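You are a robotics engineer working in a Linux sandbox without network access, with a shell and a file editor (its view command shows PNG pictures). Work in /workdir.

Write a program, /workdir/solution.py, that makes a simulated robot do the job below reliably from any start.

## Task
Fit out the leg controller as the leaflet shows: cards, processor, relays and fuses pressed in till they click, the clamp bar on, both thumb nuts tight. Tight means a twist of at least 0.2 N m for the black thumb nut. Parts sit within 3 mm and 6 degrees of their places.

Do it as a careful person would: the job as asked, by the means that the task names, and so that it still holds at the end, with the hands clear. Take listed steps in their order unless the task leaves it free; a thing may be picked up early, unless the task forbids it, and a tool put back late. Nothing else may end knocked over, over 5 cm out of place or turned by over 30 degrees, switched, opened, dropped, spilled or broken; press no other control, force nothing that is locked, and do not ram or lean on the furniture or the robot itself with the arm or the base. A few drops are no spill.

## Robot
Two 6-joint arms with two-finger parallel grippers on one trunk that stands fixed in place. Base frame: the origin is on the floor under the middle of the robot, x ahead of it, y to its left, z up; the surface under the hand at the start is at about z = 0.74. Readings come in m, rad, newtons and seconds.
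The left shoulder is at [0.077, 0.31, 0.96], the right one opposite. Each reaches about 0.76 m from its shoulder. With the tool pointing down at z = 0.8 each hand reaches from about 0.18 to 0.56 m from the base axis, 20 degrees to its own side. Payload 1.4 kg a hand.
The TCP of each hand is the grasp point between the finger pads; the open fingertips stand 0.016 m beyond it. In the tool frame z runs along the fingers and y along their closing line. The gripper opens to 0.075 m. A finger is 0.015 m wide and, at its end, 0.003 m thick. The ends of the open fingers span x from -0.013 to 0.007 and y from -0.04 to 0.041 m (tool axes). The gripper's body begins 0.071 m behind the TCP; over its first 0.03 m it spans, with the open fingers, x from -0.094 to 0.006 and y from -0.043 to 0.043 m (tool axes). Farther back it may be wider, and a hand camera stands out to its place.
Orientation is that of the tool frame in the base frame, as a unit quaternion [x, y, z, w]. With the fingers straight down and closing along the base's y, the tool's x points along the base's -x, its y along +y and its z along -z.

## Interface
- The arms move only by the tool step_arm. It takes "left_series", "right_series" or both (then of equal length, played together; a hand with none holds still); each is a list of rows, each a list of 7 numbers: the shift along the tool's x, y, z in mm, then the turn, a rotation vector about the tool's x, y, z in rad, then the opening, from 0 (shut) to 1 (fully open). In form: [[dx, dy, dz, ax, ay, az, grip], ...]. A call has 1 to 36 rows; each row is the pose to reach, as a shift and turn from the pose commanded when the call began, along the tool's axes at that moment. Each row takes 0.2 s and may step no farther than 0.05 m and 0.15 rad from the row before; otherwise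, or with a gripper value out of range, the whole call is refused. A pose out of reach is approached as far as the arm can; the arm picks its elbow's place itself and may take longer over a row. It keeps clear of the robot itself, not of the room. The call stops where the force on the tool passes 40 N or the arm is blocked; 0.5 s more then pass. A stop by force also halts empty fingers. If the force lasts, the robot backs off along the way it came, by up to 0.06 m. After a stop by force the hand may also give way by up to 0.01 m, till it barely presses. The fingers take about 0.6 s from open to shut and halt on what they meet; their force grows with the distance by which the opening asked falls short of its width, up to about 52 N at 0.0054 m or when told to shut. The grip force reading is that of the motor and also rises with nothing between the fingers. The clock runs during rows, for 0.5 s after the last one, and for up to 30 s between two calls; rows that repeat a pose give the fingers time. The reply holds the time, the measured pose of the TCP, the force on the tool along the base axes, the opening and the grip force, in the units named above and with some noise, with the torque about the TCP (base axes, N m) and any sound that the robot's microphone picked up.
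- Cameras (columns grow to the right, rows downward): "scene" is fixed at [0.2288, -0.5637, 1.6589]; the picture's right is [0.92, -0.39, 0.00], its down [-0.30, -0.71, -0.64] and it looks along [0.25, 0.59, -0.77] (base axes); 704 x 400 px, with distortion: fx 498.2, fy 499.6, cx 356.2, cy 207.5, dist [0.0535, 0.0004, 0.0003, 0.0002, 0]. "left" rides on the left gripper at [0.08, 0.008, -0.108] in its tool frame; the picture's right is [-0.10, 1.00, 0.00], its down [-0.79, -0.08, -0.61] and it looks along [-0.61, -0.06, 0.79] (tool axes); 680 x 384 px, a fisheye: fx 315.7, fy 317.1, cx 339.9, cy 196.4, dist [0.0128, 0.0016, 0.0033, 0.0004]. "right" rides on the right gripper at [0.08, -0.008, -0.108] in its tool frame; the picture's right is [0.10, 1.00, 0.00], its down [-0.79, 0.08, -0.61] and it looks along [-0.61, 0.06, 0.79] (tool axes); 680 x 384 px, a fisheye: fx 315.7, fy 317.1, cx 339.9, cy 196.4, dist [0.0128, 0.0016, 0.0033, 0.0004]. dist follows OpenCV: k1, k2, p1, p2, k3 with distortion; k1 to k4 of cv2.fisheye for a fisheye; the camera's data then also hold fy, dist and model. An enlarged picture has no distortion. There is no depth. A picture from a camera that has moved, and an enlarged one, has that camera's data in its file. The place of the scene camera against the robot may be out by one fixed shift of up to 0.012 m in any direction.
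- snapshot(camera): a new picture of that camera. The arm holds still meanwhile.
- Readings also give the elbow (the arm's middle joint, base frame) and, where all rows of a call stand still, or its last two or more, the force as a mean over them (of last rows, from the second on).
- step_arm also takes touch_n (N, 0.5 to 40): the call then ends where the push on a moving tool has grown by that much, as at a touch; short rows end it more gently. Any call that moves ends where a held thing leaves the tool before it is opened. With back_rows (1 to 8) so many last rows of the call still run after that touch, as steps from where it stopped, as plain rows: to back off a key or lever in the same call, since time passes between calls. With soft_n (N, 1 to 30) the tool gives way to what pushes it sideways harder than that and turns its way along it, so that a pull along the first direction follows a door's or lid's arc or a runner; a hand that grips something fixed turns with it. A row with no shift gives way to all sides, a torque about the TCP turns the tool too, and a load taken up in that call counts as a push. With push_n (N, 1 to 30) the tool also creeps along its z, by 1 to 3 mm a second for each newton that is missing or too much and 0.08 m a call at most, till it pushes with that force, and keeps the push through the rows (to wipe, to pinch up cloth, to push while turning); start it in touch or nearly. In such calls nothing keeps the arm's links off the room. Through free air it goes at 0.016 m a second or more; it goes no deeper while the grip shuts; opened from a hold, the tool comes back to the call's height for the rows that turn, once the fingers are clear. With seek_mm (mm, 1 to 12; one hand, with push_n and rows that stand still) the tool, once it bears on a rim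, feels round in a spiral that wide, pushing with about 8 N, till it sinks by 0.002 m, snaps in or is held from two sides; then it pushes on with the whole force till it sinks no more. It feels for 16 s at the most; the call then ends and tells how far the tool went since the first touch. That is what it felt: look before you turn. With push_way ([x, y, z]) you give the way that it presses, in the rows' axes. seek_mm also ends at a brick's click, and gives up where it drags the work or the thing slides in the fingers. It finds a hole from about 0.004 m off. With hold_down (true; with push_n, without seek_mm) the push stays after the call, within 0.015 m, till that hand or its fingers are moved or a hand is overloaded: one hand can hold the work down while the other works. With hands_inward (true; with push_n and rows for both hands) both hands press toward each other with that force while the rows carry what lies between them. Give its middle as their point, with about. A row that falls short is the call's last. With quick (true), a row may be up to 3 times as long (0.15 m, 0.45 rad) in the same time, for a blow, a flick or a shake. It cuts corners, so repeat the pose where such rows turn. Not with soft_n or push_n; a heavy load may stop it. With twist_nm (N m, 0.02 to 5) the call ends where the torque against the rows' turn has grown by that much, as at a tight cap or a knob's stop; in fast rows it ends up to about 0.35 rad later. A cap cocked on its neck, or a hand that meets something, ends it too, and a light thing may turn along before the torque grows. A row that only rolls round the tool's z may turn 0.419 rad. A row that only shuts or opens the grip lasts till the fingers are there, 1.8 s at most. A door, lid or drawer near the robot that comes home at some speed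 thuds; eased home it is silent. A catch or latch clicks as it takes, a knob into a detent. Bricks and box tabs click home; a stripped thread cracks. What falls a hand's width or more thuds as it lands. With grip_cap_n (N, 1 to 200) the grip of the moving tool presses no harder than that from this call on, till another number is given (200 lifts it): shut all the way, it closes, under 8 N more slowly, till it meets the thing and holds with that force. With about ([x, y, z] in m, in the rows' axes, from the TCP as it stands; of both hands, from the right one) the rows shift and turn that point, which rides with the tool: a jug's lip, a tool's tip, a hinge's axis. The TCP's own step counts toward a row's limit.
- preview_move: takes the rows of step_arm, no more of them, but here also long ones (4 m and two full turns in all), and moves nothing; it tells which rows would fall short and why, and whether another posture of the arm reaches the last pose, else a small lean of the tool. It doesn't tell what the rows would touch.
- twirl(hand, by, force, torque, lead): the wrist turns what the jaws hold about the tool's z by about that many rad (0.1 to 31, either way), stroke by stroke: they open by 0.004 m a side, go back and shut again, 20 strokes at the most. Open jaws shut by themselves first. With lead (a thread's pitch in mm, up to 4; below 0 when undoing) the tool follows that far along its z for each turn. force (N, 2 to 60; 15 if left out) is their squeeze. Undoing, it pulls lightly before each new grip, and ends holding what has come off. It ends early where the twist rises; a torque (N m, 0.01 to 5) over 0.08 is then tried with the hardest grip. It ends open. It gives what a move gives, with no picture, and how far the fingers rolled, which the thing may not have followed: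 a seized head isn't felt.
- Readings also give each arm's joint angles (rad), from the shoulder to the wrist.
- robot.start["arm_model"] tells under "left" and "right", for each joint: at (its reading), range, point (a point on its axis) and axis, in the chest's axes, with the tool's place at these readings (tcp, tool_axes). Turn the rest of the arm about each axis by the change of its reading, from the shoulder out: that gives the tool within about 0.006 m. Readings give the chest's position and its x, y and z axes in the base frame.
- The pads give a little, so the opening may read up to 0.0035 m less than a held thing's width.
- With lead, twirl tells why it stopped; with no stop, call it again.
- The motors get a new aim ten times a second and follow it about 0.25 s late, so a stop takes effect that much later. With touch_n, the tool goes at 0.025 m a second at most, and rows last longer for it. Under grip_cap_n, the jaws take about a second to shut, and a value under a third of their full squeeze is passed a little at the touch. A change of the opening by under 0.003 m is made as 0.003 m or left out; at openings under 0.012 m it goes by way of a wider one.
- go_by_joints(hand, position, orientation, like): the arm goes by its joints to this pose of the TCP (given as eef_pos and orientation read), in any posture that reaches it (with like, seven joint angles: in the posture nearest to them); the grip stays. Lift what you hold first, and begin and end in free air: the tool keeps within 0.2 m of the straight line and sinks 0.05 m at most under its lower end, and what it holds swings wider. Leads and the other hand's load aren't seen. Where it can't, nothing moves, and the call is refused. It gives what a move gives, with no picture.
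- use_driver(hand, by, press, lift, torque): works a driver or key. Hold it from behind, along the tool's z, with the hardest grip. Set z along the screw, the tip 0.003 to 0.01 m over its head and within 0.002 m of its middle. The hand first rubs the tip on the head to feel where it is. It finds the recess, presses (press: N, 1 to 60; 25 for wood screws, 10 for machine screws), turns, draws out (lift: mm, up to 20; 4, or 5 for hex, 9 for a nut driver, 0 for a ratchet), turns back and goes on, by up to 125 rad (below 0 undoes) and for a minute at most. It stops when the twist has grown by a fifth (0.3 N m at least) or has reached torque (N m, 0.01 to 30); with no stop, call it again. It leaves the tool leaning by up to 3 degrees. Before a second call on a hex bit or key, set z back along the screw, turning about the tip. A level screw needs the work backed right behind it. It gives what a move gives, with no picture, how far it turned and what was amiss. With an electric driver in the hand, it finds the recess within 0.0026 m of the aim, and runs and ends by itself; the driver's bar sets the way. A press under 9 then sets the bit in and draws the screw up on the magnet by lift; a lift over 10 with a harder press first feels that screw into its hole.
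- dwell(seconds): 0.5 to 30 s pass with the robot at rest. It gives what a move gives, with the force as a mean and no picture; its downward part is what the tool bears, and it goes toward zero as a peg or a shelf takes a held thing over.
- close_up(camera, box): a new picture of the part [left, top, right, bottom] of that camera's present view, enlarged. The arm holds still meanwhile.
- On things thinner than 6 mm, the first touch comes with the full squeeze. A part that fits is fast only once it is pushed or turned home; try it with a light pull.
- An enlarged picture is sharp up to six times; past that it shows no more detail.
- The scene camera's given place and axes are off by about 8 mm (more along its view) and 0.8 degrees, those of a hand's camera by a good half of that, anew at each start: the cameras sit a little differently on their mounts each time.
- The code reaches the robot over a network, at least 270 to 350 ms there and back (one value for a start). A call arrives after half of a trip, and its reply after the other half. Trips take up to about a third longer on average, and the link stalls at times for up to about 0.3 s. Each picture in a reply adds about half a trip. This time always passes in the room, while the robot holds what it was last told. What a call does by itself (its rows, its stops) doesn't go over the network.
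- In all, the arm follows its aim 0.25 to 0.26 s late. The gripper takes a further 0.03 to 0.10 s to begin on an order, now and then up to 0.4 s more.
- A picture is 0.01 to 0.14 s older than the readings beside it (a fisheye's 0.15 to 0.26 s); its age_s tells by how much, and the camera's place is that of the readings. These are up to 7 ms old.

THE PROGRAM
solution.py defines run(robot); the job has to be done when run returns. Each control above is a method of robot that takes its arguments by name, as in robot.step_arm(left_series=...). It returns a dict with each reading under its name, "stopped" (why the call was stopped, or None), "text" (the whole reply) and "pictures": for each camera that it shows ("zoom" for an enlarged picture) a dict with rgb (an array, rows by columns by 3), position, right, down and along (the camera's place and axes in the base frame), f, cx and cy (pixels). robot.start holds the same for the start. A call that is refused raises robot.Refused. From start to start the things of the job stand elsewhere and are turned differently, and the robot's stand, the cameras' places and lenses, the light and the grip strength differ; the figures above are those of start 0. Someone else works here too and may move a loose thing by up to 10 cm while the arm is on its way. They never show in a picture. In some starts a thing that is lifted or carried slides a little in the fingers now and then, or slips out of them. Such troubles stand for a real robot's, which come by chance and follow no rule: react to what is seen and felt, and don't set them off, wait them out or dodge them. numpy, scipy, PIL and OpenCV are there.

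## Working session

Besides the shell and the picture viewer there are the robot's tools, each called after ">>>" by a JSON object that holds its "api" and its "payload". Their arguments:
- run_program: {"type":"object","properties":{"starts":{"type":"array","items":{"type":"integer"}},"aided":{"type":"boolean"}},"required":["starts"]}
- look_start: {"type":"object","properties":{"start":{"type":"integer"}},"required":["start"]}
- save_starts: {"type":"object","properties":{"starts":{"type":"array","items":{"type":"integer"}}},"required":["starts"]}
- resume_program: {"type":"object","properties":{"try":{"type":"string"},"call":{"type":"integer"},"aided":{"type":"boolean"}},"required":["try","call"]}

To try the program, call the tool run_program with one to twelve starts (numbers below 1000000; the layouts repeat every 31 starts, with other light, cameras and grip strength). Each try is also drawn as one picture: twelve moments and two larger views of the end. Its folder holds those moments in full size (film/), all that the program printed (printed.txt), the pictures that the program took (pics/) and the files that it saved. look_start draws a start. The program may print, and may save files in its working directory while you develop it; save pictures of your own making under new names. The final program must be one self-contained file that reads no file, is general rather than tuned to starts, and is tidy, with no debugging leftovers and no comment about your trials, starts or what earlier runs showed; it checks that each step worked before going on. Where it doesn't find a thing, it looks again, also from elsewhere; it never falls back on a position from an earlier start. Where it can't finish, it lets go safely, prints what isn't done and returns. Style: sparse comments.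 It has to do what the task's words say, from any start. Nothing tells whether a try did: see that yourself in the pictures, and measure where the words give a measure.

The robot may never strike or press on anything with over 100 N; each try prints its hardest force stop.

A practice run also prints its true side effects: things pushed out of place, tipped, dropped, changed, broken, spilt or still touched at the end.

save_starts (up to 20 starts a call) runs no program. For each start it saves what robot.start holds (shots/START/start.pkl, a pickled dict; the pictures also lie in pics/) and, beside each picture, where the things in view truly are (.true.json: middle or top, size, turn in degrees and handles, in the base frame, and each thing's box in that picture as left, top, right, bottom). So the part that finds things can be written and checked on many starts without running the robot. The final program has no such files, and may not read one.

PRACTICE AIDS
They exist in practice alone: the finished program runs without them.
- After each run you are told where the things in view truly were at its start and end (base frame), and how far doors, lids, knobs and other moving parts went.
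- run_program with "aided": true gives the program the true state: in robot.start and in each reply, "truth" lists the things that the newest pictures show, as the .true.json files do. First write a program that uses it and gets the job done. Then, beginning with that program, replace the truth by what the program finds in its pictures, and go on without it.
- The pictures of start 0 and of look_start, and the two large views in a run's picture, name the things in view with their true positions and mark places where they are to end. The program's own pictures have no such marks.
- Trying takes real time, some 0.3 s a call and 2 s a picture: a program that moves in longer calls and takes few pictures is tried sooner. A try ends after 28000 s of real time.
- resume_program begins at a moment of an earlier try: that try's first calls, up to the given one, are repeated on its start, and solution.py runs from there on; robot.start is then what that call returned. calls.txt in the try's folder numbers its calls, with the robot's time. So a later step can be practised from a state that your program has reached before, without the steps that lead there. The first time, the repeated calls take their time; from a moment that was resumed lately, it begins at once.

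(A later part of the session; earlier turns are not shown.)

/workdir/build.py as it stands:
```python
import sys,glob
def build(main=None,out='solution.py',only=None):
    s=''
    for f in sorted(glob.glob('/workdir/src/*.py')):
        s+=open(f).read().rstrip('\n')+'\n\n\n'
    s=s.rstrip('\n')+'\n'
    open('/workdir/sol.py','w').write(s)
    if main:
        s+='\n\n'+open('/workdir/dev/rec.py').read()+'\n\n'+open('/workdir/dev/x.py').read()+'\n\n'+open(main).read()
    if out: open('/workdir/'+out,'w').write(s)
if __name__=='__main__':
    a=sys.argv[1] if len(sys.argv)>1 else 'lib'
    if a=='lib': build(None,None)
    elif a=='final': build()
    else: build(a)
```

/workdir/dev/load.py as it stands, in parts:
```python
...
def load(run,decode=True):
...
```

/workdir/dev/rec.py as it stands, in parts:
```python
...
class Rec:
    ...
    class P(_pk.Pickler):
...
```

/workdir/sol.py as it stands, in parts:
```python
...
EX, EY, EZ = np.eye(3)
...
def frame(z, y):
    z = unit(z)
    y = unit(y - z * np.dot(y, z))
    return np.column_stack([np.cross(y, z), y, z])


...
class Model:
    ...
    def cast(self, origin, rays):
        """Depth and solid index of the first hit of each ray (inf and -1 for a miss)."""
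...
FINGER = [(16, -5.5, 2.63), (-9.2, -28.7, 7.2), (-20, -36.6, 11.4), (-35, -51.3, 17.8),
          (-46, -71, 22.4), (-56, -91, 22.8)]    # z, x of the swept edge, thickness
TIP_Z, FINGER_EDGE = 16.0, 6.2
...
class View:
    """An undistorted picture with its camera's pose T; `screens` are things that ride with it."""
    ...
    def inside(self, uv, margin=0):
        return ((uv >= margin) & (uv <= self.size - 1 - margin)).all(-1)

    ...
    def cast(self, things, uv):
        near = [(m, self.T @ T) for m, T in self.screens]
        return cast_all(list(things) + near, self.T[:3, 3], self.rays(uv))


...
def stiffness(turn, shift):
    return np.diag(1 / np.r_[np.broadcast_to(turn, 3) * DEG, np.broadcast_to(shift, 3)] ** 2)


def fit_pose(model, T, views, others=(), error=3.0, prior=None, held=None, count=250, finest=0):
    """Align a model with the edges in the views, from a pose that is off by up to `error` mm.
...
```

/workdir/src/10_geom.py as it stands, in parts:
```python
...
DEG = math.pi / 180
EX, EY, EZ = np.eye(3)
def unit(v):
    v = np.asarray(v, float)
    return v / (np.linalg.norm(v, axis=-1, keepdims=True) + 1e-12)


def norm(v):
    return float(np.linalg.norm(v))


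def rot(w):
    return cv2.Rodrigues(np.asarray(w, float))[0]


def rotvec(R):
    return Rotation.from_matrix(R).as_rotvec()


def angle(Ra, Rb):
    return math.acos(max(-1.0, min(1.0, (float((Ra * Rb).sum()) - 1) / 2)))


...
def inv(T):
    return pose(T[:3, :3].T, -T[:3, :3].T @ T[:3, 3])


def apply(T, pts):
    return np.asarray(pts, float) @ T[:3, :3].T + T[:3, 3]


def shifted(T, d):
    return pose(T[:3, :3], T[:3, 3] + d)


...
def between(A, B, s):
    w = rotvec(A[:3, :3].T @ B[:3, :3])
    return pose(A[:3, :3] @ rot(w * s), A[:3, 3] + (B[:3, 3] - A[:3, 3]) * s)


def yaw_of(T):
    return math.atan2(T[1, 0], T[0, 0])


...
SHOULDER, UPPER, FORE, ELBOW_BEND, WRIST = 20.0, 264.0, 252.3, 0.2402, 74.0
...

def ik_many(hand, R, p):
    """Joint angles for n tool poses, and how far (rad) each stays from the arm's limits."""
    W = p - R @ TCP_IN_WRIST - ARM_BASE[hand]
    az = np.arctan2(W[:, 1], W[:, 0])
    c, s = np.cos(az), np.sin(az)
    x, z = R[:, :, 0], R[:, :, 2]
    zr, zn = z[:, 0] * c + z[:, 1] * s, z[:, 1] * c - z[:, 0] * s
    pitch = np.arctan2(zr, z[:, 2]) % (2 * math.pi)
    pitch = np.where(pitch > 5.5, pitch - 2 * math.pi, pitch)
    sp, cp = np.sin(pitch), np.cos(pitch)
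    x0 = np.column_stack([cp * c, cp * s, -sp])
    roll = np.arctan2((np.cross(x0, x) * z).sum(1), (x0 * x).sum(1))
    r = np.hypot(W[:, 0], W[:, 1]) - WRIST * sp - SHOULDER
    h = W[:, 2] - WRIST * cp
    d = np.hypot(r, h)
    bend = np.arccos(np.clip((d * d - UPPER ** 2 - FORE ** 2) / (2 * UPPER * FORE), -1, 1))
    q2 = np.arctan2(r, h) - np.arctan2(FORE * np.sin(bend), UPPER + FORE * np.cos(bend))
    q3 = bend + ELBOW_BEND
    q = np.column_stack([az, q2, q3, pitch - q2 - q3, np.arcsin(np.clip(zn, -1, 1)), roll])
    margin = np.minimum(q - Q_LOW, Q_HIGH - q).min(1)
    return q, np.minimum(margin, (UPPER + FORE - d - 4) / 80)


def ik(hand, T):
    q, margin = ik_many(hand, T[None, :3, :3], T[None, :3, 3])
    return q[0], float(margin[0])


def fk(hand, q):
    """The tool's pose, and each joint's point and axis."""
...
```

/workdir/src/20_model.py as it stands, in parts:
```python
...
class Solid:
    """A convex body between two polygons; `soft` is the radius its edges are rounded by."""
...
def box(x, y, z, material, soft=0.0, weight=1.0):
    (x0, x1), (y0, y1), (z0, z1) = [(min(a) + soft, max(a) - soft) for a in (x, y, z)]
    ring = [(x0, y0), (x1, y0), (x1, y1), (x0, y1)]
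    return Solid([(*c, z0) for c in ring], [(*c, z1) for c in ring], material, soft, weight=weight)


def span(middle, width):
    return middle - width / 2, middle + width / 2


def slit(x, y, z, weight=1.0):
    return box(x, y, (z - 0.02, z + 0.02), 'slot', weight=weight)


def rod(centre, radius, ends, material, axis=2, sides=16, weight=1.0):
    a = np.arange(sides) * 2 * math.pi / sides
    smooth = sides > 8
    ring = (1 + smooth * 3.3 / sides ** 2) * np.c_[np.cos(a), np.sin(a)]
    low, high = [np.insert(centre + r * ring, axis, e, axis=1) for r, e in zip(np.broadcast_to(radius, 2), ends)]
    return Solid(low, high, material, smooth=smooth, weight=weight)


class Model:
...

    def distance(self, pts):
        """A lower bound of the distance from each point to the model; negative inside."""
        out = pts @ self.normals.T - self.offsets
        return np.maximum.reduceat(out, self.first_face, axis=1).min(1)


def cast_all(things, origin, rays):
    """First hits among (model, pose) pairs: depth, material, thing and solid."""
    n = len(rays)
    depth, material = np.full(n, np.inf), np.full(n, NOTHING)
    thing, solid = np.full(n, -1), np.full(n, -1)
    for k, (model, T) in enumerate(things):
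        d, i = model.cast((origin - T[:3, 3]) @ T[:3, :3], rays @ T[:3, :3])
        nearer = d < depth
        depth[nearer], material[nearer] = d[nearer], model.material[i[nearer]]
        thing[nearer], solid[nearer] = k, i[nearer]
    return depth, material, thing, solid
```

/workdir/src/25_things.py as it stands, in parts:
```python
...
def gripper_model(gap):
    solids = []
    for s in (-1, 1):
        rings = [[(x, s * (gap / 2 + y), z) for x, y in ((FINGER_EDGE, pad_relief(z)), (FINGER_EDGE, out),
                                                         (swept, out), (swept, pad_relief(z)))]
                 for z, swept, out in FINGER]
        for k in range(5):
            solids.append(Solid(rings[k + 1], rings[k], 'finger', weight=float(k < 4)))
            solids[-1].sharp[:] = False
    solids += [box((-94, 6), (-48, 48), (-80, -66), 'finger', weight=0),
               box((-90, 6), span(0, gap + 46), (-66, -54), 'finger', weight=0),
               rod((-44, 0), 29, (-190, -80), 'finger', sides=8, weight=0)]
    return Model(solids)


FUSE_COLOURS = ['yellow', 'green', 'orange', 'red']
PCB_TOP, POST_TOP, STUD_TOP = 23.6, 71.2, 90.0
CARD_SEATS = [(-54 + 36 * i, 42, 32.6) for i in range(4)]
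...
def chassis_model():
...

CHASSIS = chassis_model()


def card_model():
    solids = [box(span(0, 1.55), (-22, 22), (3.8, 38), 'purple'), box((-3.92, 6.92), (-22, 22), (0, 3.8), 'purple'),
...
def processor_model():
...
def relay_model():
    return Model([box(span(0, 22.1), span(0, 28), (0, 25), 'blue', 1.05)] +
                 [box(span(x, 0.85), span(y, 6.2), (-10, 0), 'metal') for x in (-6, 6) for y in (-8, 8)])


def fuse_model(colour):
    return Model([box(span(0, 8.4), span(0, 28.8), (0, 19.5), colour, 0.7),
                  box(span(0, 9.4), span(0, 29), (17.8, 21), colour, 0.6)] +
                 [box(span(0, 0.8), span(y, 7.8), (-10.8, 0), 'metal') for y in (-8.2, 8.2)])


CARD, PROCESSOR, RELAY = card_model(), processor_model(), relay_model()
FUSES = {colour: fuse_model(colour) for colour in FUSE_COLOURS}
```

View /workdir/tmp/a.png

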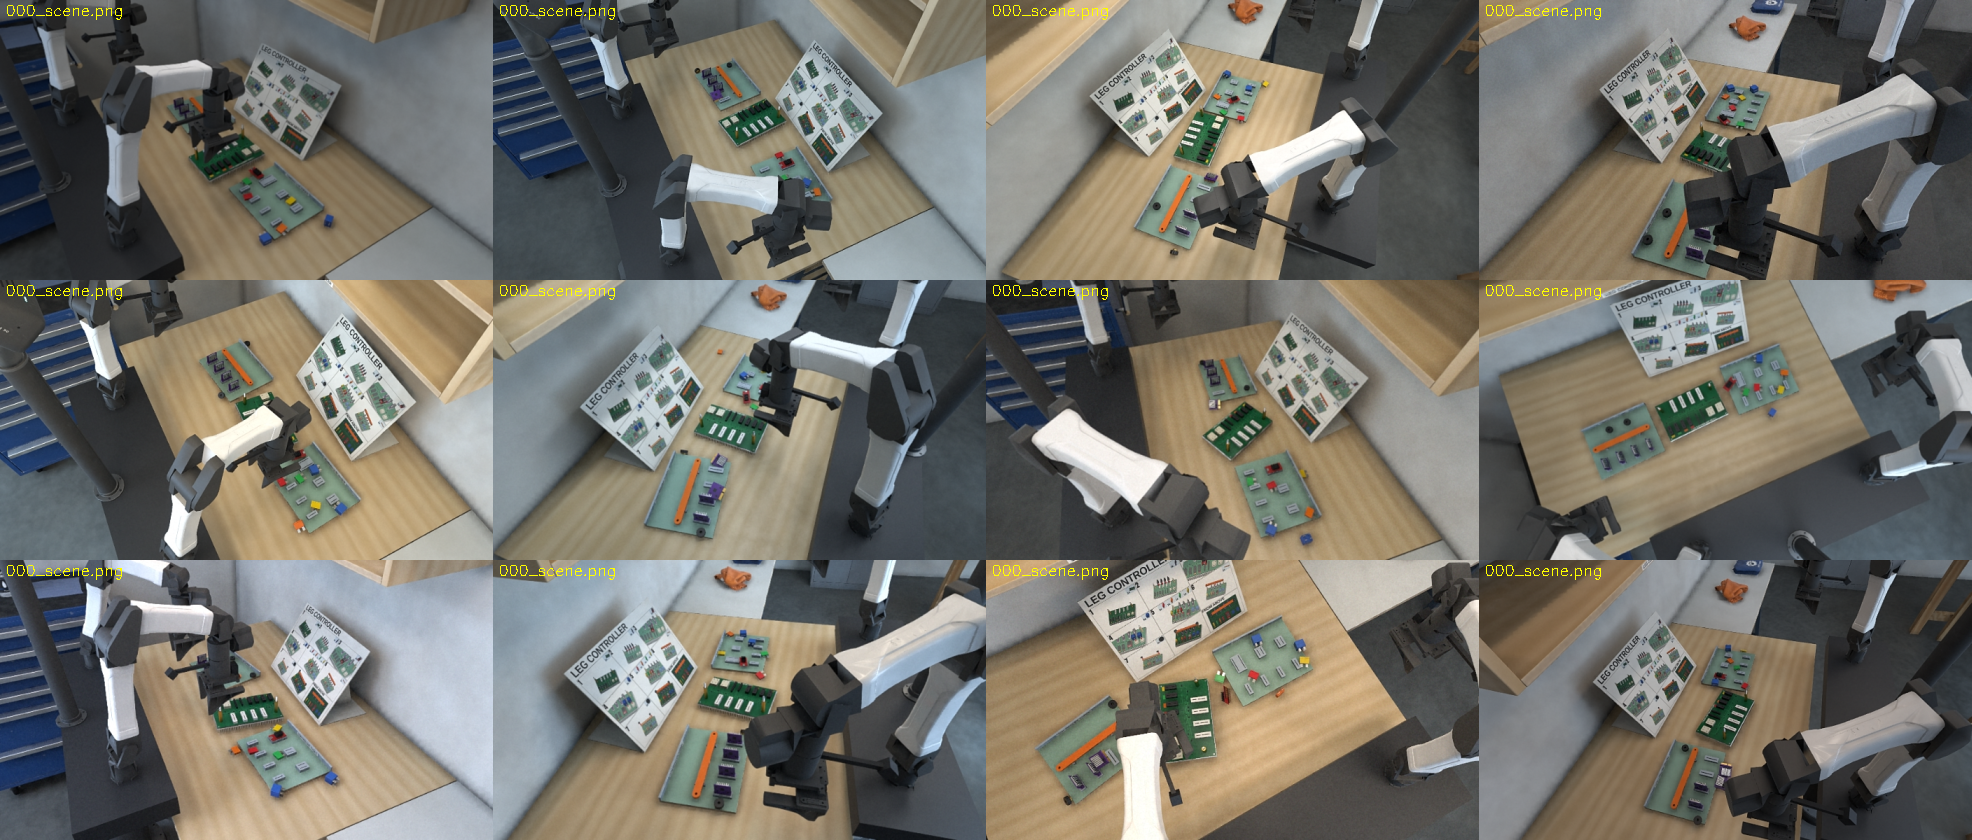

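```bash
cd /workdir; export OMP_NUM_THREADS=1 OPENBLAS_NUM_THREADS=1; mkdir -p old; cp -r src old/src_a; cp dev/x.py old/x_a.py
python3 - <<'E'
s=open('src/25_things.py').read()
s=s[:s.index('CARD, PROCESSOR, RELAY =')]
s=s.replace('''               rod((-44, 0), 29, (-190, -80), 'finger', sides=8, weight=0)]''','''               rod((-44, 0), 30, (-200, -80), 'finger', sides=8, weight=0)]''')
s=s.replace('''FUSE_COLOURS = [''','''TABLE = 740.0
FUSE_COLOURS = [''')
s=s.replace('''CHASSIS = chassis_model()


''','''def board_solids():
    return [box(span(0, 250), span(0, 200.6), (10.9, 11), 'mat'),
            box(span(0, 250), span(0, 200), (0, 10.9), 'metal', weight=0),
            box(span(0, 250), (95.2, 101), (11, 25.5), 'grey', weight=0.3)]


def card_board_model():
    solids = board_solids() + [box(span(x, 11), span(8, 30), (11, 19), 'grey') for x in (-67, 67)]
    for x in (-84, -28, 28, 84):
        solids += [box(span(x, 17), span(-58.1, 50), (11, 20.1), 'grey'), slit(span(x, 2.1), span(-58.1, 39.6), 20.1)]
    return Model(solids)


def fuse_board_model():
    solids = board_solids() + [box(span(-72, 32), span(25, 56), (11, 19.3), 'grey', weight=0.3)]
    for x in (-84, -28, 28, 84):
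        solids += [box(span(x, 14.1), span(-62.1, 36), (11, 23.2), 'grey'), slit(span(x, 1.6), span(-62.1, 25.5), 23.2)]
    for x in (5, 77):
        solids.append(box(span(x, 26.1), span(24.9, 34.2), (11, 22), 'grey'))
        solids += [slit(span(x + a, 1.6), span(24.9, 23.5), 22) for a in (-6, 6)]
    return Model(solids)


''')
s+='''def bar_model():
    a = np.linspace(-1, 1, 9) * math.pi / 2
    end = np.c_[100.1 + 9.9 * np.cos(a), 9.9 * np.sin(a)]
    low, high = [np.c_[np.vstack([end, -end]), np.full(18, z)] for z in (0, BAR_HEIGHT)]
    return Model([Solid(low, high, 'orange', smooth=True)] +
                 [rod((x, 0), 3.3, span(z, 0.04), 'slot', sides=12) for x in (-100, 100) for z in (0, BAR_HEIGHT)])


def nut_model():
    return Model([rod((0, 0), 12.6, (5, 14), 'black', sides=20), rod((0, 0), (12.6, 12), (14, 15), 'black', sides=20),
                  rod((0, 0), 7.3, (0, 5), 'gold'),
                  rod((0, 0), 3.2, span(15, 0.04), 'slot', sides=12), rod((0, 0), 3.6, span(0, 0.04), 'slot', sides=12)])


CHASSIS, CARD_BOARD, FUSE_BOARD = chassis_model(), card_board_model(), fuse_board_model()
CARD, PROCESSOR, RELAY, BAR, NUT = card_model(), processor_model(), relay_model(), bar_model(), nut_model()
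FUSES = {colour: fuse_model(colour) for colour in FUSE_COLOURS}
'''
s=s.replace("PCB_TOP, POST_TOP, STUD_TOP = 23.6, 71.2, 90.0","PCB_TOP, POST_TOP, STUD_TOP, BAR_HEIGHT = 23.6, 71.2, 90.0, 8.0")
open('src/25_things.py','w').write(s)

s=open('src/20_model.py').read()
s=s.replace('''    def distance(self, pts):
        """A lower bound of the distance from each point to the model; negative inside."""
        out = pts @ self.normals.T - self.offsets
        return np.maximum.reduceat(out, self.first_face, axis=1).min(1)
''','''    def distance(self, pts):
        """A lower bound of the distance from each point to the model; negative inside."""
        flat = np.float32(pts.reshape(-1, 3).T)
        nearest = np.full(flat.shape[1], np.inf, np.float32)
        for s in self.solids:
            np.minimum(nearest, (np.float32(s.normals) @ flat - np.float32(s.offsets[:, None])).max(0), out=nearest)
        return nearest.reshape(pts.shape[:-1])

    @functools.lru_cache(None)
    def wire(self, pitch):
        """Points along the edges, at most `pitch` apart."""
        pts = []
        for s in self.solids:
            verts = s.verts + np.sign(s.verts - s.verts.mean(0)) * s.soft
            pts += [np.linspace(a, b, int(norm(b - a) / pitch) + 2) for a, b in verts[s.edges[:, :2]]]
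        pts = np.vstack(pts)
        return pts[np.unique(np.round(pts / (0.6 * pitch)), axis=0, return_index=True)[1]]
''')
open('src/20_model.py','w').write(s)
E
cat > src/40_arm.py <<'E'
# ---------------------------------------------------------------- the arms

HANDS = ('left', 'right')
SIDE = {'left': 1, 'right': -1}
DOWN = np.diag([-1.0, 1.0, -1.0])
FULL_GAP = 75.0
BASE_PLAY = 0.15 * DEG
JOINT_STIFFNESS = np.array([80, 80, 80, 10, 10, 10]) * 1000.0    # N mm / rad


class Trouble(Exception):
    """A step did not work as meant."""


def camera_pose(picture):
    u, _, v = np.linalg.svd(np.column_stack([picture['right'], picture['down'], picture['along']]))
    return pose(u @ v, np.array(picture['position']) * 1000)


def tool_pose(reply, hand):
    return pose(Rotation.from_quat(reply[hand + '_orientation']).as_matrix(),
                np.array(reply[hand + '_eef_pos']) * 1000)


class Estimate:
    """A Kalman filter over both arms' errors and the places of the things that lie flat on the table.

    Per arm: joint offsets, a shift of the whole arm, a shift of the tool, and the joints' passing play.
    """
    OFFSET, SHIFT, TOOL, PLAY = slice(0, 6), slice(6, 9), slice(9, 12), slice(12, 18)
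    PLAY_SD = np.array([0.1, 0.15, 0.25, 0.25, 0.15, 0.12]) * DEG
    MARKS = (CHASSIS, CARD_BOARD, FUSE_BOARD)

    def __init__(self):
        arm = np.r_[np.array([1, 1.2, 1.2, 3, 2, 4]) * DEG, 10, 10, 5, 1, 0.5, 1, self.PLAY_SD]
        self.x = np.zeros(45)
        self.P = np.diag(np.r_[arm, arm, np.ones(9)] ** 2)
        self.found = {}

    @staticmethod
    def of_arm(hand):
        return 18 * HANDS.index(hand) + np.arange(18)

    def of_mark(self, model):
        return 36 + 3 * self.MARKS.index(model) + np.arange(3)

    def place(self, model):
        turn, x, y = self.x[self.of_mark(model)]
        return pose(rot(EZ * turn), [x, y, TABLE])

    def add(self, model, T):
        i = self.of_mark(model)
        self.x[i] = yaw_of(T), T[0, 3], T[1, 3]
        self.P[i], self.P[:, i] = 0, 0
        self.P[i, i] = (10 * DEG) ** 2, 40 ** 2, 40 ** 2
        self.found[model] = True

    def loosen(self, model, shift, turn):
        i = self.of_mark(model)
        self.P[i, i] += np.array([turn * DEG, shift, shift]) ** 2

    def moved(self, hand, change):
        """The joints' play is partly new after a move."""
        i = self.of_arm(hand)[self.PLAY]
        keep = np.exp(-(np.abs(change) + 0.002) / 0.03)
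        self.x[i] *= keep
        self.P[i] *= keep[:, None]
        self.P[:, i] *= keep
        self.P[i, i] += self.PLAY_SD ** 2 * (1 - keep ** 2)

    def jacobian(self, model, hand, q, at):
        """How a mark seems to turn about `at` and to shift, for each error, as that hand's camera sees it."""
        T, points, axes = fk(hand, q)
        J = np.zeros((6, len(self.x)))
        arm, (turn, x, y) = self.of_arm(hand), self.of_mark(model)
        J[:, arm[self.OFFSET]] = J[:, arm[self.PLAY]] = -np.vstack([axes.T, np.cross(axes, at - points).T])
        J[3:, arm[self.SHIFT]], J[3:, arm[self.TOOL]] = -np.eye(3), -T[:3, :3]
        J[2, turn], J[3:, turn] = 1, np.cross(EZ, at - self.place(model)[:3, 3])
        J[3, x] = J[4, y] = 1
        return J

    def update(self, J, error, noise):
        S = J @ self.P @ J.T + noise
        K = self.P @ J.T @ np.linalg.inv(S)
        self.x += K @ error
        self.P -= K @ S @ K.T
        self.P = (self.P + self.P.T) / 2


class Arm:
    def __init__(self, robot, hand, estimate):
        self.robot, self.hand, self.estimate = robot, hand, estimate
        self.reading = self.aim = tool_pose(robot.start, hand)
        self.q = ik(hand, self.reading)[0]
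        self.slack = 0.0
        self.mount = self.given_mount = inv(self.reading) @ camera_pose(robot.start['pictures'][hand])
        self.take(robot.start)
        self.opening = FULL_GAP
        self.heard = ''
        self.gain = np.ones(3)

    def take(self, reply):
        self.gap = reply[self.hand + '_finger_gap'] * 1000
        self.force = np.array(reply.get(self.hand + '_mean force', reply[self.hand + '_contact_force']))
        self.note(tool_pose(reply, self.hand))

    def note(self, reading):
        q = ik(self.hand, reading)[0]
        self.slack = float(np.clip(self.slack - (q[0] - self.q[0]), -BASE_PLAY, BASE_PLAY))
        self.reading, self.q = reading, q

    def joint_error(self):
        x = self.estimate.x[self.estimate.of_arm(self.hand)]
        return x[Estimate.OFFSET] + x[Estimate.PLAY] + [self.slack, 0, 0, 0, 0, 0]

    def pose_at(self, q):
        """Where the tool truly is at these joint readings."""
        x = self.estimate.x[self.estimate.of_arm(self.hand)]
        T = fk(self.hand, q + self.joint_error())[0]
        return shifted(T, x[Estimate.SHIFT] + T[:3, :3] @ x[Estimate.TOOL])

    @property
    def pose(self):
        return self.pose_at(self.q)

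    def joints(self, poses):
        """The joint readings that put the tool truly at these poses, and their margins."""
        x = self.estimate.x[self.estimate.of_arm(self.hand)]
        R, p = poses[:, :3, :3], poses[:, :3, 3]
        q, margin = ik_many(self.hand, R, p - x[Estimate.SHIFT] - R @ x[Estimate.TOOL], self.joint_error())
        return q, margin

    def joints_at(self, T):
        q, margin = self.joints(T[None])
        return q[0], float(margin[0])

    def command(self, T):
        return fk(self.hand, self.joints_at(T)[0])[0]

    def rows(self, aims):
        back = inv(self.aim)
        grip = float(np.clip(self.opening / FULL_GAP, 0, 1))
        return [[*map(float, np.r_[(back @ T)[:3, 3], rotvec((back @ T)[:3, :3])]), grip] for T in aims]

    def play(self, aims, **options):
        """Run through commanded poses, in as many calls as it takes; tells whether the arm got through."""
        for i in range(0, len(aims), 36):
            before, some = self.q, aims[i:i + 36]
            reply = self.robot.step_arm(**{self.hand + '_series': self.rows(some)}, **options)
            self.take(reply)
            self.heard += str(reply.get('heard', ''))
            self.aim = self.reading if reply['stopped'] else some[-1]
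            self.estimate.moved(self.hand, self.q - before)
            if reply['stopped']:
                return False
        return True

    def straight(self, goal, pace, start=None):
        start = self.aim if start is None else start
        n = int(max(norm(goal[:3, 3] - start[:3, 3]) / pace, angle(goal[:3, :3], start[:3, :3]) / min(0.12, pace / 60)))
        return [between(start, goal, (i + 1) / (n + 1)) for i in range(n + 1)]

    def line(self, T, pace=25.0, hold=0, **options):
        """Move straight to the true pose T, `pace` mm a row."""
        goal = self.command(T)
        return self.play(self.straight(goal, pace) + [goal] * hold, **options)

    def sweep(self, goals, hold=0):
        """Move joint by joint through the given joint readings, slowing down at the end."""
        way = [ik(self.hand, self.aim)[0]]
        for goal in goals:
            way += list(np.linspace(way[-1], goal, int(np.abs(goal - way[-1]).max() / 0.008) + 2)[1:])
        poses = [fk(self.hand, q)[0] for q in way[::-1]]
        aims, pace = [poses[0]], 0.12
        for T in poses[1:-1]:
            if max(norm(T[:3, 3] - aims[-1][:3, 3]) / 34, angle(T[:3, :3], aims[-1][:3, :3]) / 0.115) > pace:
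                aims.append(T)
                pace = min(1.0, pace * 1.8)
        return self.play(aims[::-1] + aims[:1] * hold)

    def grip(self, opening, **options):
        self.opening = opening
        return self.play([self.aim], **options)

    def screens(self):
        return [(gripper_model(round(self.gap * 2) / 2), inv(self.mount))]

    def look(self, point=None, radius=None):
        """An enlarged picture of what lies within `radius` of a point, or of all that the camera can give."""
        uv, half = np.array([340.0, 194.0]), 190
        if point is not None:
            v = apply(inv(self.pose @ self.mount), point)
            uv += 316 * math.atan2(math.hypot(v[0], v[1]), v[2]) * unit(v[:2])
            half = int(np.clip(316 * math.atan2(radius, norm(v)), 57, 190))
        u, v = np.clip(uv, half, [680 - half, 384 - half])
        picture = self.robot.close_up(camera=self.hand, box=[int(c) for c in (u - half, v - half, u + half, v + half)])
        picture = picture['pictures']['zoom']
        self.given = camera_pose(picture)
        self.note(self.given @ inv(self.given_mount))
        view = View(picture, self.pose @ self.mount, self.gain, self.screens())
        view.arm, view.q = self, self.q
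        return view

    def calibrate(self):
        """Find where the camera truly sits by looking at the open fingers."""
        self.opening = FULL_GAP
        self.play([self.aim] * 6)
        reading = self.reading
        view = self.look()
        self.given_mount = inv(reading) @ self.given
        self.note(reading)
        view.T, view.screens = self.mount, []
        fit = fit_pose(gripper_model(round(self.gap, 1)), np.eye(4), [view], error=14, held=stiffness(0.5, 6), count=500)
        if fit.quality > 0.5:
            self.mount = inv(fit.T) @ self.mount
        return fit.quality > 0.5

    def correct(self, model, fit, view, pull=None):
        """Take a fit of a mark into the estimate; `pull` is the information that drew the fit to its known place."""
        known = self.estimate.place(model)
        centre = apply(known, model.centre)
        J = self.estimate.jacobian(model, self.hand, self.q + self.joint_error(), centre)
        noise = np.linalg.inv(fit.info + stiffness(30, 300))
        off = np.r_[rotvec(fit.T[:3, :3] @ known[:3, :3].T), fit.centre - centre]
        if pull is not None:
            off += noise @ pull @ off
        floor = stiffness(0.03, 0.05) if model is CHASSIS else stiffness(0.3, 0.4)
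        self.estimate.update(J, off, noise + np.linalg.inv(floor))
        view.T = self.pose @ self.mount

    def locate(self, model, view, others=()):
        """Correct the estimate, and the view's pose, by a mark as the view shows it."""
        known = self.estimate.place(model)
        centre = apply(known, model.centre)
        J = self.estimate.jacobian(model, self.hand, self.q + self.joint_error(), centre)
        doubt = J @ self.estimate.P @ J.T
        error = 3 * math.sqrt(np.trace(doubt[3:, 3:]) / 2 + np.trace(doubt[:3, :3]) * 50 ** 2)
        held = np.linalg.inv(doubt * 4)
        fit = fit_pose(model, known, [view], others, np.clip(error, 2.5, 16), held=held, count=500)
        if fit.quality > 0.4 and fit.seen > 50:
            self.correct(model, fit, view, held)
        return fit
E
python3 - <<'E'
s=open('/workdir/src/10_geom.py').read()
s=s.replace('''def ik_many(hand, R, p):''','''def ik_many(hand, R, p, offset=0.0):''').replace('''np.arcsin(np.clip(zn, -1, 1)), roll])
''','''np.arcsin(np.clip(zn, -1, 1)), roll]) - offset
''').replace('''    return q, np.minimum(margin, (UPPER + FORE - d - 4) / 80)''','''    return q, np.minimum(margin, np.minimum((UPPER + FORE - d - 2) / 80, q[:, 2] - ELBOW_BEND - 0.15))''')
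s=s.replace('''def shifted(T, d):''','''def spread(poses, pts):
    """The points under each of many poses."""
    return np.asarray(pts, float) @ poses[:, :3, :3].transpose(0, 2, 1) + poses[:, None, :3, 3]


def poses_of(R, p):
    T = np.zeros((len(R), 4, 4))
    T[:, :3, :3], T[:, :3, 3], T[:, 3, 3] = R, p, 1
    return T


def backed(T, d):
    """A tool pose drawn back along its fingers."""
    return T @ pose(None, [0, 0, -d])


def shifted(T, d):''')
open('/workdir/src/10_geom.py','w').write(s)
E
grep -n "arm_model" -r dev/*.py | head -3; python3 - <<'E'
import pickle
d=pickle.load(open('/workdir/shots/0/start.pkl','rb'))
for h in ('left','right'):
    print(d['arm_model'][h])
E
```

```text
{'at': [-0.52744, 0.0932, 0.0, 1.79001, 1.2596, 1.58005, -0.52622], 'range': [[-2.58309, 3.01942], [-1.53589, 2.05949], [0.0, 0.0], [0.03491, 3.05433], [-1.53589, 1.53589], [0.03491, 3.10669], [-2.05949, 2.05949]], 'point': [[0.06, 0.3, -0.0409], [0.0773, 0.31, 0.0], [0.0773, 0.31, 0.0], [0.0985, 0.3224, 0.2629], [0.3159, 0.4491, 0.2446], [0.3499, 0.4689, 0.1706], [0.3156, 0.4493, 0.1353]], 'axis': [[0.0, 0.0, -1.0], [-0.5034, 0.8641, 0.0], [0.0, 0.0, 0.0], [-0.5034, 0.8641, 0.0], [-0.5034, 0.8641, 0.0], [0.8641, 0.5034, -0.0013], [0.0058, -0.0074, 1.0]], 'slides': [False, False, False, False, False, False, False], 'tcp': [0.2709, 0.4502, 0.0046], 'tool_axes': [[-1.0, -0.0014, 0.0058], [-0.0014, 1.0, 0.0074], [-0.0058, 0.0074, -1.0]]}
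{'at': [-0.62657, 0.06981, 0.0, 1.60815, 1.45438, 1.58319, -0.62361], 'range': [[-2.58309, 3.01942], [-1.53589, 2.05949], [0.0, 0.0], [0.03491, 3.05433], [-1.53589, 1.53589], [0.03491, 3.10669], [-2.05949, 2.05949]], 'point': [[0.06, -0.3, -0.0409], [0.0762, -0.3117, 0.0], [0.0762, -0.3117, 0.0], [0.0911, -0.3225, 0.2634], [0.2937, -0.4691, 0.2968], [0.3262, -0.4927, 0.2232], [0.2942, -0.4701, 0.1875]], 'axis': [[0.0, 0.0, 1.0], [0.5864, 0.8101, 0.0], [0.0, 0.0, 0.0], [0.5864, 0.8101, 0.0], [0.5864, 0.8101, 0.0], [-0.81, 0.5863, -0.0093], [0.0003, -0.0155, -0.9999]], 'slides': [False, False, False, False, False, False, False], 'tcp': [0.2502, -0.472, 0.0565], 'tool_axes': [[-1.0, 0.003, -0.0003], [0.0031, 0.9999, -0.0155], [0.0003, -0.0155, -0.9999]]}
```

```bash
cd /workdir; export OMP_NUM_THREADS=1 OPENBLAS_NUM_THREADS=1; cat > src/45_space.py <<'E'
# ---------------------------------------------------------------- room to move

def hand_points():
    """Points on the fingers' ends and on the rest of the hand; the last column is the finger (-1, 1) or 0."""
    zs, swept, thick = np.array(FINGER[::-1]).T
    ends, rest = [], []
    for z in (16, 13, 10, 6, 2, -3, -9, -15, -22, -30, -38, -46, -56):
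        edge, out = np.interp(z, zs, swept), np.interp(z, zs, thick)
        across = np.linspace(edge, FINGER_EDGE, int((FINGER_EDGE - edge) / (4 if z > 0 else 8 if z > -25 else 14)) + 2)
        (ends if z > -25 else rest).extend((x, s * y, z, s) for x in across for y in (0, out) for s in (-1, 1))
    rest += [(x, y, z, 0) for x in np.linspace(-94, 6, 8) for y in np.linspace(-48, 48, 8) for z in (-66, -80)
             if z == -66 or x in (-94, 6) or abs(y) == 48]
    rest += [(-44 + 32 * math.cos(a), 32 * math.sin(a), z, 0) for a in np.arange(8) * math.pi / 4
             for z in range(-95, -215, -22)]
    rest += [(x, y, z, 0) for x in (64, 80, 98) for y in (-22, 0, 22) for z in (-92, -112, -132)]
    rest += [(x, y, -130, 0) for x in (0, 16, 32, 48) for y in (-14, 14)]
    return np.array(ends), np.array(rest)


FINGER_POINTS, BODY_POINTS = hand_points()
HAND_POINTS = np.vstack([FINGER_POINTS[::3], BODY_POINTS])
TIP_POINTS = FINGER_POINTS[FINGER_POINTS[:, 2] == TIP_Z]
CAMERA_STALK = Model([box((62, 98), (-22, 22), (-134, -92), 'finger'), box((-20, 62), (-14, 14), (-146, -114), 'finger')])


def hand_at(poses, gaps, points):
    sideways = np.reshape(gaps, (-1, 1, 1)) / 2 * points[None, :, 3:] * poses[:, None, :3, 1]
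    return spread(poses, points[:, :3]) + sideways


def hand_distance(T, gap, pts):
    """How far the points are from a hand at the pose T."""
    local = apply(inv(T), pts)
    return np.minimum(gripper_model(round(gap * 2) / 2).distance(local), CAMERA_STALK.distance(local))


class Heights:
    """For every spot of the table, the top of whatever lies within each of several distances."""
    CORNER, SIZE = np.array([150, -780]), np.array([750, 1560])
    RADII = np.array([0, 1, 2, 3, 5, 8, 14])

    def __init__(self, things):
        top = np.full(self.SIZE, TABLE, np.float32)
        for model, T in things:
            wire = apply(T, model.wire(1.0))
            (x0, y0), (x1, y1) = np.floor(wire[:, :2].min(0)), np.ceil(wire[:, :2].max(0))
            spots = np.stack(np.meshgrid(np.arange(x0, x1), np.arange(y0, y1), [TABLE]), -1).reshape(-1, 3)
            eye = np.array([(x0 + x1) / 2, (y0 + y1) / 2, TABLE + 20000])
            depth = model.cast(apply(inv(T), eye), (spots - eye) @ T[:3, :3] / 20000)[0]
            spots[:, 2] = np.maximum(eye[2] - depth, TABLE)
            pts = np.vstack([wire, spots])
            np.maximum.at(top.reshape(-1), self.cells(pts), np.float32(pts[:, 2]))
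        self.tops = [top.reshape(-1)]
        for r in range(1, self.RADII[-1] + 1):
            top = cv2.dilate(top, cv2.getStructuringElement(cv2.MORPH_CROSS if r % 2 else cv2.MORPH_RECT, (3, 3)))
            if r in self.RADII:
                self.tops.append(top.reshape(-1))

    def cells(self, pts):
        ij = np.clip((pts[..., :2] - self.CORNER + 0.5).astype(np.int32), 0, self.SIZE - 1)
        return ij[..., 0] * self.SIZE[1] + ij[..., 1]

    def above(self, pts, within=0):
        """How high each point is over all that lies within that distance of it."""
        return pts[..., 2] - self.tops[int(np.searchsorted(self.RADII, within))][self.cells(pts)]

    def sideways(self, pts):
        """For each set of points, how far it could shift sideways without touching; -1 if it touches already."""
        cells, z = self.cells(pts), pts[..., 2]
        free = sum((top[cells] < z).all(-1) for top in self.tops[:5])
        return np.r_[-1, self.RADII][free]

    def room(self, poses, gaps):
        """The sideways play of the fingers at each tool pose; -1 where they or the hand would touch."""
        gaps = np.broadcast_to(gaps, len(poses))
        play = np.full(len(poses), -1)
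        i = np.flatnonzero(self.above(hand_at(poses, gaps, TIP_POINTS)).min(1) > 0.4)
        i = i[self.above(hand_at(poses[i], gaps[i], BODY_POINTS), 8).min(1) > 4]
        play[i] = self.sideways(hand_at(poses[i], gaps[i], FINGER_POINTS))
        return play

    def in_sight(self, eyes, target):
        steps = np.linspace(14, 110, 17)[:, None]
        return (self.above(target + unit(eyes - target)[:, None] * steps) > 0).all(1)


def vantage(arm, heights, target, distance, seen_from=(), raised=17 * DEG):
    """Joint readings from which the hand's camera sees the target well, and not as the earlier views did."""
    grid = np.array([(0.0, 0.0)] + [(t * DEG, a * 22.5 * DEG) for t in (14, 27, 40, 52) for a in range(16)])
    tilt, azimuth = grid.T
    back = np.c_[np.sin(tilt) * np.cos(azimuth), np.sin(tilt) * np.sin(azimuth), np.cos(tilt)]
    aside = frame([0, -math.sin(raised), math.cos(raised)], EY).T
    rolls = np.array([rot(EZ * a * 15 * DEG) @ aside for a in range(24)])
    R = (np.array([frame(-b, np.array([0.31, 0.95, 0])) for b in back])[:, None] @ rolls).reshape(-1, 3, 3)
    back, tilt = np.repeat(back, 24, axis=0), np.repeat(tilt, 24)
    for far in distance * np.array([1, 1.3, 1.7, 2.2]):
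        eyes = target + far * back
        poses = poses_of(R, eyes) @ inv(arm.mount)
        q, margin = arm.joints(poses)
        i = np.flatnonzero((margin > 0.08) & (poses[:, 0, 3] > 230) & (poses[:, 2, 2] < -0.3))
        i = i[heights.above(hand_at(poses[i], FULL_GAP, HAND_POINTS), 14).min(1) > 25]
        if len(i):
            cost = 0.25 * np.abs(q[i] - arm.q).sum(1) + 2 * tilt[i] ** 2 + 0.2 * np.abs(q[i, 4:]).sum(1)
            cost += 3 * ~heights.in_sight(eyes[i], target) + 3 * np.maximum(0.25 - margin[i], 0)
            for eye in seen_from:
                cost += 6 * np.maximum(0.65 - np.arccos(np.clip(back[i] @ unit(eye - target), -1, 1)), 0)
            return q[i[cost.argmin()]], cost.min() + 4 * (far / distance - 1)
    return None, np.inf
E
cat > dev/x.py <<'E'
def fmt(T): return f'{T[:3, 3]} {rotvec(T[:3, :3]) / DEG}'
E
cat > dev/s1.py <<'E'
def run(robot):
    robot = Rec(robot); est = Estimate(); arms = {h: Arm(robot, h, est) for h in HANDS}
    hs = Heights([(Model([box((350, 750), (-600, 600), (740, 830), 'mat')]), np.eye(4))])
    for h in HANDS:
        a = arms[h]; print(a.calibrate()); s = SIDE[h]; home = a.q
        for x, y, d in [(500, 30, 370), (430, 110, 320), (610, 110, 320), (610, 300, 320), (430, 300, 320), (430, 490, 320), (610, 490, 320)]:
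            p = np.array([x, s * y, 755.]); q, c = vantage(a, hs, p, d)
            print(x, y, q, round(c, 2), fmt(a.pose_at(q)))
            a.sweep([q], hold=3); a.look()
        a.sweep([home])
E
python3 build.py dev/s1.py
```

```text
(no output)
```

>>> {"api": "run_program", "payload": {"starts": [0,14], "aided": true}}

```text
start 0: the program ran to its end; ended at 67 s after 34 calls; force stops 0; side effects: none; picture: runs/017_start0/film.png
truly, at the start (base frame, m): leg controller chassis middle [0.47, 0.054, 0.785], turned 34.0 degrees; orange clamp bar middle [0.538, 0.33, 0.763], turned -90.0 degrees; purple motor card middle [0.472, 0.412, 0.775], turned -90.0 degrees; purple motor card middle [0.472, 0.356, 0.775], turned -90.0 degrees; purple motor card middle [0.503, 0.297, 0.765], turned 102.0 degrees; purple motor card middle [0.433, 0.219, 0.756], turned 62.0 degrees; yellow blade fuse middle [0.637, -0.267, 0.756], turned 0.0 degrees; green blade fuse middle [0.447, -0.171, 0.755], turned 55.0 degrees; orange blade fuse middle [0.599, -0.318, 0.755], turned 21.0 degrees; red blade fuse middle [0.508, -0.223, 0.755], turned 148.0 degrees; blue power relay middle [0.409, -0.282, 0.751], turned 71.0 degrees; blue power relay middle [0.43, -0.372, 0.751], turned -57.0 degrees; red processor module middle [0.556, -0.156, 0.764], turned -90.0 degrees; black thumb nut middle [0.646, 0.341, 0.747], turned -87.0 degrees; black thumb nut middle [0.582, 0.403, 0.758], turned 71.0 degrees; motor card board middle [0.53, 0.33, 0.753], turned -90.0 degrees
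truly, at the end (base frame, m): leg controller chassis middle [0.47, 0.054, 0.785], turned 34.0 degrees; orange clamp bar middle [0.538, 0.33, 0.763], turned -90.0 degrees; purple motor card middle [0.472, 0.412, 0.775], turned -90.0 degrees; purple motor card middle [0.472, 0.356, 0.775], turned -90.0 degrees; purple motor card middle [0.503, 0.297, 0.765], turned 102.0 degrees; purple motor card middle [0.433, 0.219, 0.756], turned 62.0 degrees; yellow blade fuse middle [0.637, -0.267, 0.756], turned 0.0 degrees; green blade fuse middle [0.447, -0.171, 0.755], turned 55.0 degrees; orange blade fuse middle [0.599, -0.318, 0.755], turned 21.0 degrees; red blade fuse middle [0.508, -0.223, 0.755], turned 148.0 degrees; blue power relay middle [0.409, -0.282, 0.751], turned 71.0 degrees; blue power relay middle [0.43, -0.372, 0.751], turned -57.0 degrees; red processor module middle [0.556, -0.156, 0.764], turned -90.0 degrees; black thumb nut middle [0.646, 0.341, 0.747], turned -87.0 degrees; black thumb nut middle [0.582, 0.403, 0.758], turned 71.0 degrees; motor card board middle [0.53, 0.33, 0.753], turned -90.0 degrees
True
500 30 [-0.59  0.55  1.09  1.27  0.06  0.96] 4.34 [447.11  94.65 987.45] [117.32 120.14   8.15]
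430 110 [-0.73  0.53  1.34  1.26  0.27  0.78] 3.52 [389.1  102.32 948.48] [121.8  129.56  23.84]
610 110 [-0.54  0.82  0.93  1.15  0.3   1.52] 3.93 [549.87 111.07 943.55] [145.94  91.43  33.19]
610 300 [-0.23  0.83  0.89  1.25  0.31  1.29] 3.62 [559.61 276.67 944.96] [-119.84 -129.86  -31.93]
430 300 [-0.17  0.42  1.46  1.28  0.15  0.83] 3.74 [410.43 294.49 951.86] [ -84.78 -154.37  -11.94]
430 490 [0.14 0.48 1.45 1.19 0.35 0.83] 3.52 [411.43 438.29 945.13] [ -57.21 -159.61  -27.68]
610 490 [0.11 0.71 1.15 0.98 0.33 1.63] 3.91 [556.96 448.58 941.11] [-116.08 -127.55  -38.18]
True
500 30 [ 0.73  0.53  1.17  1.21 -0.24 -0.7 ] 4.33 [421.59 -67.31 983.65] [-106.93  126.44  -19.59]
430 110 [ 0.7   0.6   1.22  1.32 -0.24 -0.7 ] 3.49 [ 399.5  -101.    947.93] [-114.9   136.7   -21.77]
610 110 [ 0.54  0.71  1.14  0.98 -0.29 -1.67] 3.95 [ 549.35 -110.79  940.89] [-150.48   79.55  -35.34]
610 300 [ 0.23  0.71  1.12  1.07 -0.32 -1.45] 3.64 [ 558.77 -276.18  942.19] [-128.96  119.29  -35.23]
430 300 [ 0.38  0.42  1.55  1.23 -0.35 -1.28] 3.64 [ 422.28 -258.29  945.87] [ 123.8  -111.27   24.42]
430 490 [-0.13  0.45  1.52  1.15 -0.35 -1.55] 3.61 [ 433.34 -447.72  945.87] [ 107.1  -125.17   21.73]
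610 490 [-0.1   0.81  0.97  1.1  -0.33 -1.53] 3.75 [ 566.7  -447.69  940.92] [ 110.08 -133.35   36.74]

start 14: the program ran to its end; ended at 65 s after 34 calls; force stops 0; side effects: none; picture: runs/017_start14/film.png
truly, at the start (base frame, m): leg controller chassis middle [0.518, 0.067, 0.785], turned -1.0 degrees; orange clamp bar middle [0.545, 0.345, 0.763], turned -79.0 degrees; purple motor card middle [0.465, 0.413, 0.775], turned -79.0 degrees; purple motor card middle [0.476, 0.358, 0.775], turned -79.0 degrees; purple motor card middle [0.46, 0.321, 0.763], turned -79.0 degrees; purple motor card middle [0.503, 0.214, 0.756], turned 174.0 degrees; yellow blade fuse middle [0.518, -0.28, 0.755], turned 28.0 degrees; green blade fuse middle [0.48, -0.065, 0.744], turned -105.0 degrees; orange blade fuse middle [0.745, -0.345, 0.744], turned -167.0 degrees; red blade fuse middle [0.484, -0.179, 0.755], turned -8.0 degrees; blue power relay middle [0.573, -0.206, 0.762], turned 150.0 degrees; blue power relay middle [0.401, -0.209, 0.754], turned 170.0 degrees; red processor module middle [0.522, -0.097, 0.76], turned 23.0 degrees; black thumb nut middle [0.45, 0.448, 0.758], turned -66.0 degrees; black thumb nut middle [0.63, 0.226, 0.751], turned 162.0 degrees; motor card board middle [0.537, 0.344, 0.753], turned -79.0 degrees
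truly, at the end (base frame, m): leg controller chassis middle [0.518, 0.067, 0.785], turned -1.0 degrees; orange clamp bar middle [0.545, 0.345, 0.763], turned -79.0 degrees; purple motor card middle [0.465, 0.413, 0.775], turned -79.0 degrees; purple motor card middle [0.476, 0.358, 0.775], turned -79.0 degrees; purple motor card middle [0.46, 0.321, 0.763], turned -79.0 degrees; purple motor card middle [0.503, 0.214, 0.756], turned 174.0 degrees; yellow blade fuse middle [0.518, -0.28, 0.755], turned 28.0 degrees; green blade fuse middle [0.48, -0.065, 0.744], turned -105.0 degrees; orange blade fuse middle [0.745, -0.345, 0.744], turned -167.0 degrees; red blade fuse middle [0.484, -0.179, 0.755], turned -8.0 degrees; blue power relay middle [0.573, -0.206, 0.762], turned 150.0 degrees; blue power relay middle [0.401, -0.209, 0.754], turned 170.0 degrees; red processor module middle [0.522, -0.097, 0.76], turned 23.0 degrees; black thumb nut middle [0.45, 0.448, 0.758], turned -66.0 degrees; black thumb nut middle [0.63, 0.226, 0.751], turned 162.0 degrees; motor card board middle [0.537, 0.344, 0.753], turned -79.0 degrees
True
500 30 [-0.49  0.57  1.08  1.28 -0.08 -1.05] 4.06 [422.93  49.03 986.28] [-47.84 167.08 -17.33]
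430 110 [-0.23  0.5   1.37  1.24 -0.24 -1.04] 3.58 [413.68 137.06 947.85] [  67.45 -158.24   17.6 ]
610 110 [-0.16  0.84  0.88  1.19 -0.23 -1.78] 3.94 [569.21 133.05 944.72] [ 124.26 -122.33   28.98]
610 300 [ 0.17  0.74  1.02  1.17 -0.22 -1.7 ] 3.66 [568.67 307.03 945.87] [ 141.74 -106.97   27.05]
430 300 [ 0.39  0.4   1.58  1.23 -0.36 -1.47] 3.75 [422.33 340.29 946.07] [132.41 -97.37  22.06]
430 490 [ 0.65  0.42  1.48  1.18 -0.16 -1.46] 3.61 [412.49 479.76 949.36] [155.85 -88.63  15.69]
610 490 [ 0.66  0.8   1.09  1.03 -0.51 -1.77] 3.98 [537.52 520.82 933.84] [156.44 -63.42  47.47]
True
500 30 [ 0.72  0.53  1.17  1.22 -0.24 -0.72] 4.32 [422.4  -74.5  987.28] [-107.57  126.58  -20.38]
430 110 [ 0.67  0.5   1.35  1.24 -0.21 -1.  ] 3.51 [ 407.14 -118.08  953.12] [-131.5  120.2  -19.4]
610 110 [ 0.53  0.72  1.11  1.   -0.3  -1.69] 3.92 [ 553.97 -114.31  946.52] [-150.88   79.26  -36.4 ]
610 300 [ 0.23  0.71  1.1   1.09 -0.33 -1.47] 3.65 [ 561.1  -281.68  947.65] [-129.57  119.23  -36.15]
430 300 [ 0.37  0.42  1.53  1.25 -0.36 -1.3 ] 3.64 [ 425.75 -263.35  951.16] [ 123.69 -110.42   25.06]
430 490 [-0.13  0.45  1.49  1.16 -0.37 -1.57] 3.62 [ 435.38 -453.5   951.16] [ 107.07 -124.29   22.25]
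610 490 [-0.11  0.82  0.93  1.12 -0.34 -1.54] 3.76 [ 567.46 -453.45  946.55] [ 109.93 -132.47   37.27]
```

```bash
cd /workdir; export OMP_NUM_THREADS=1 OPENBLAS_NUM_THREADS=1; python3 -m dev.show 017_start14 5 380 4 6 8 10 12 14 16 21 23 25 27 29 31 33
```

```text
(no output)
```

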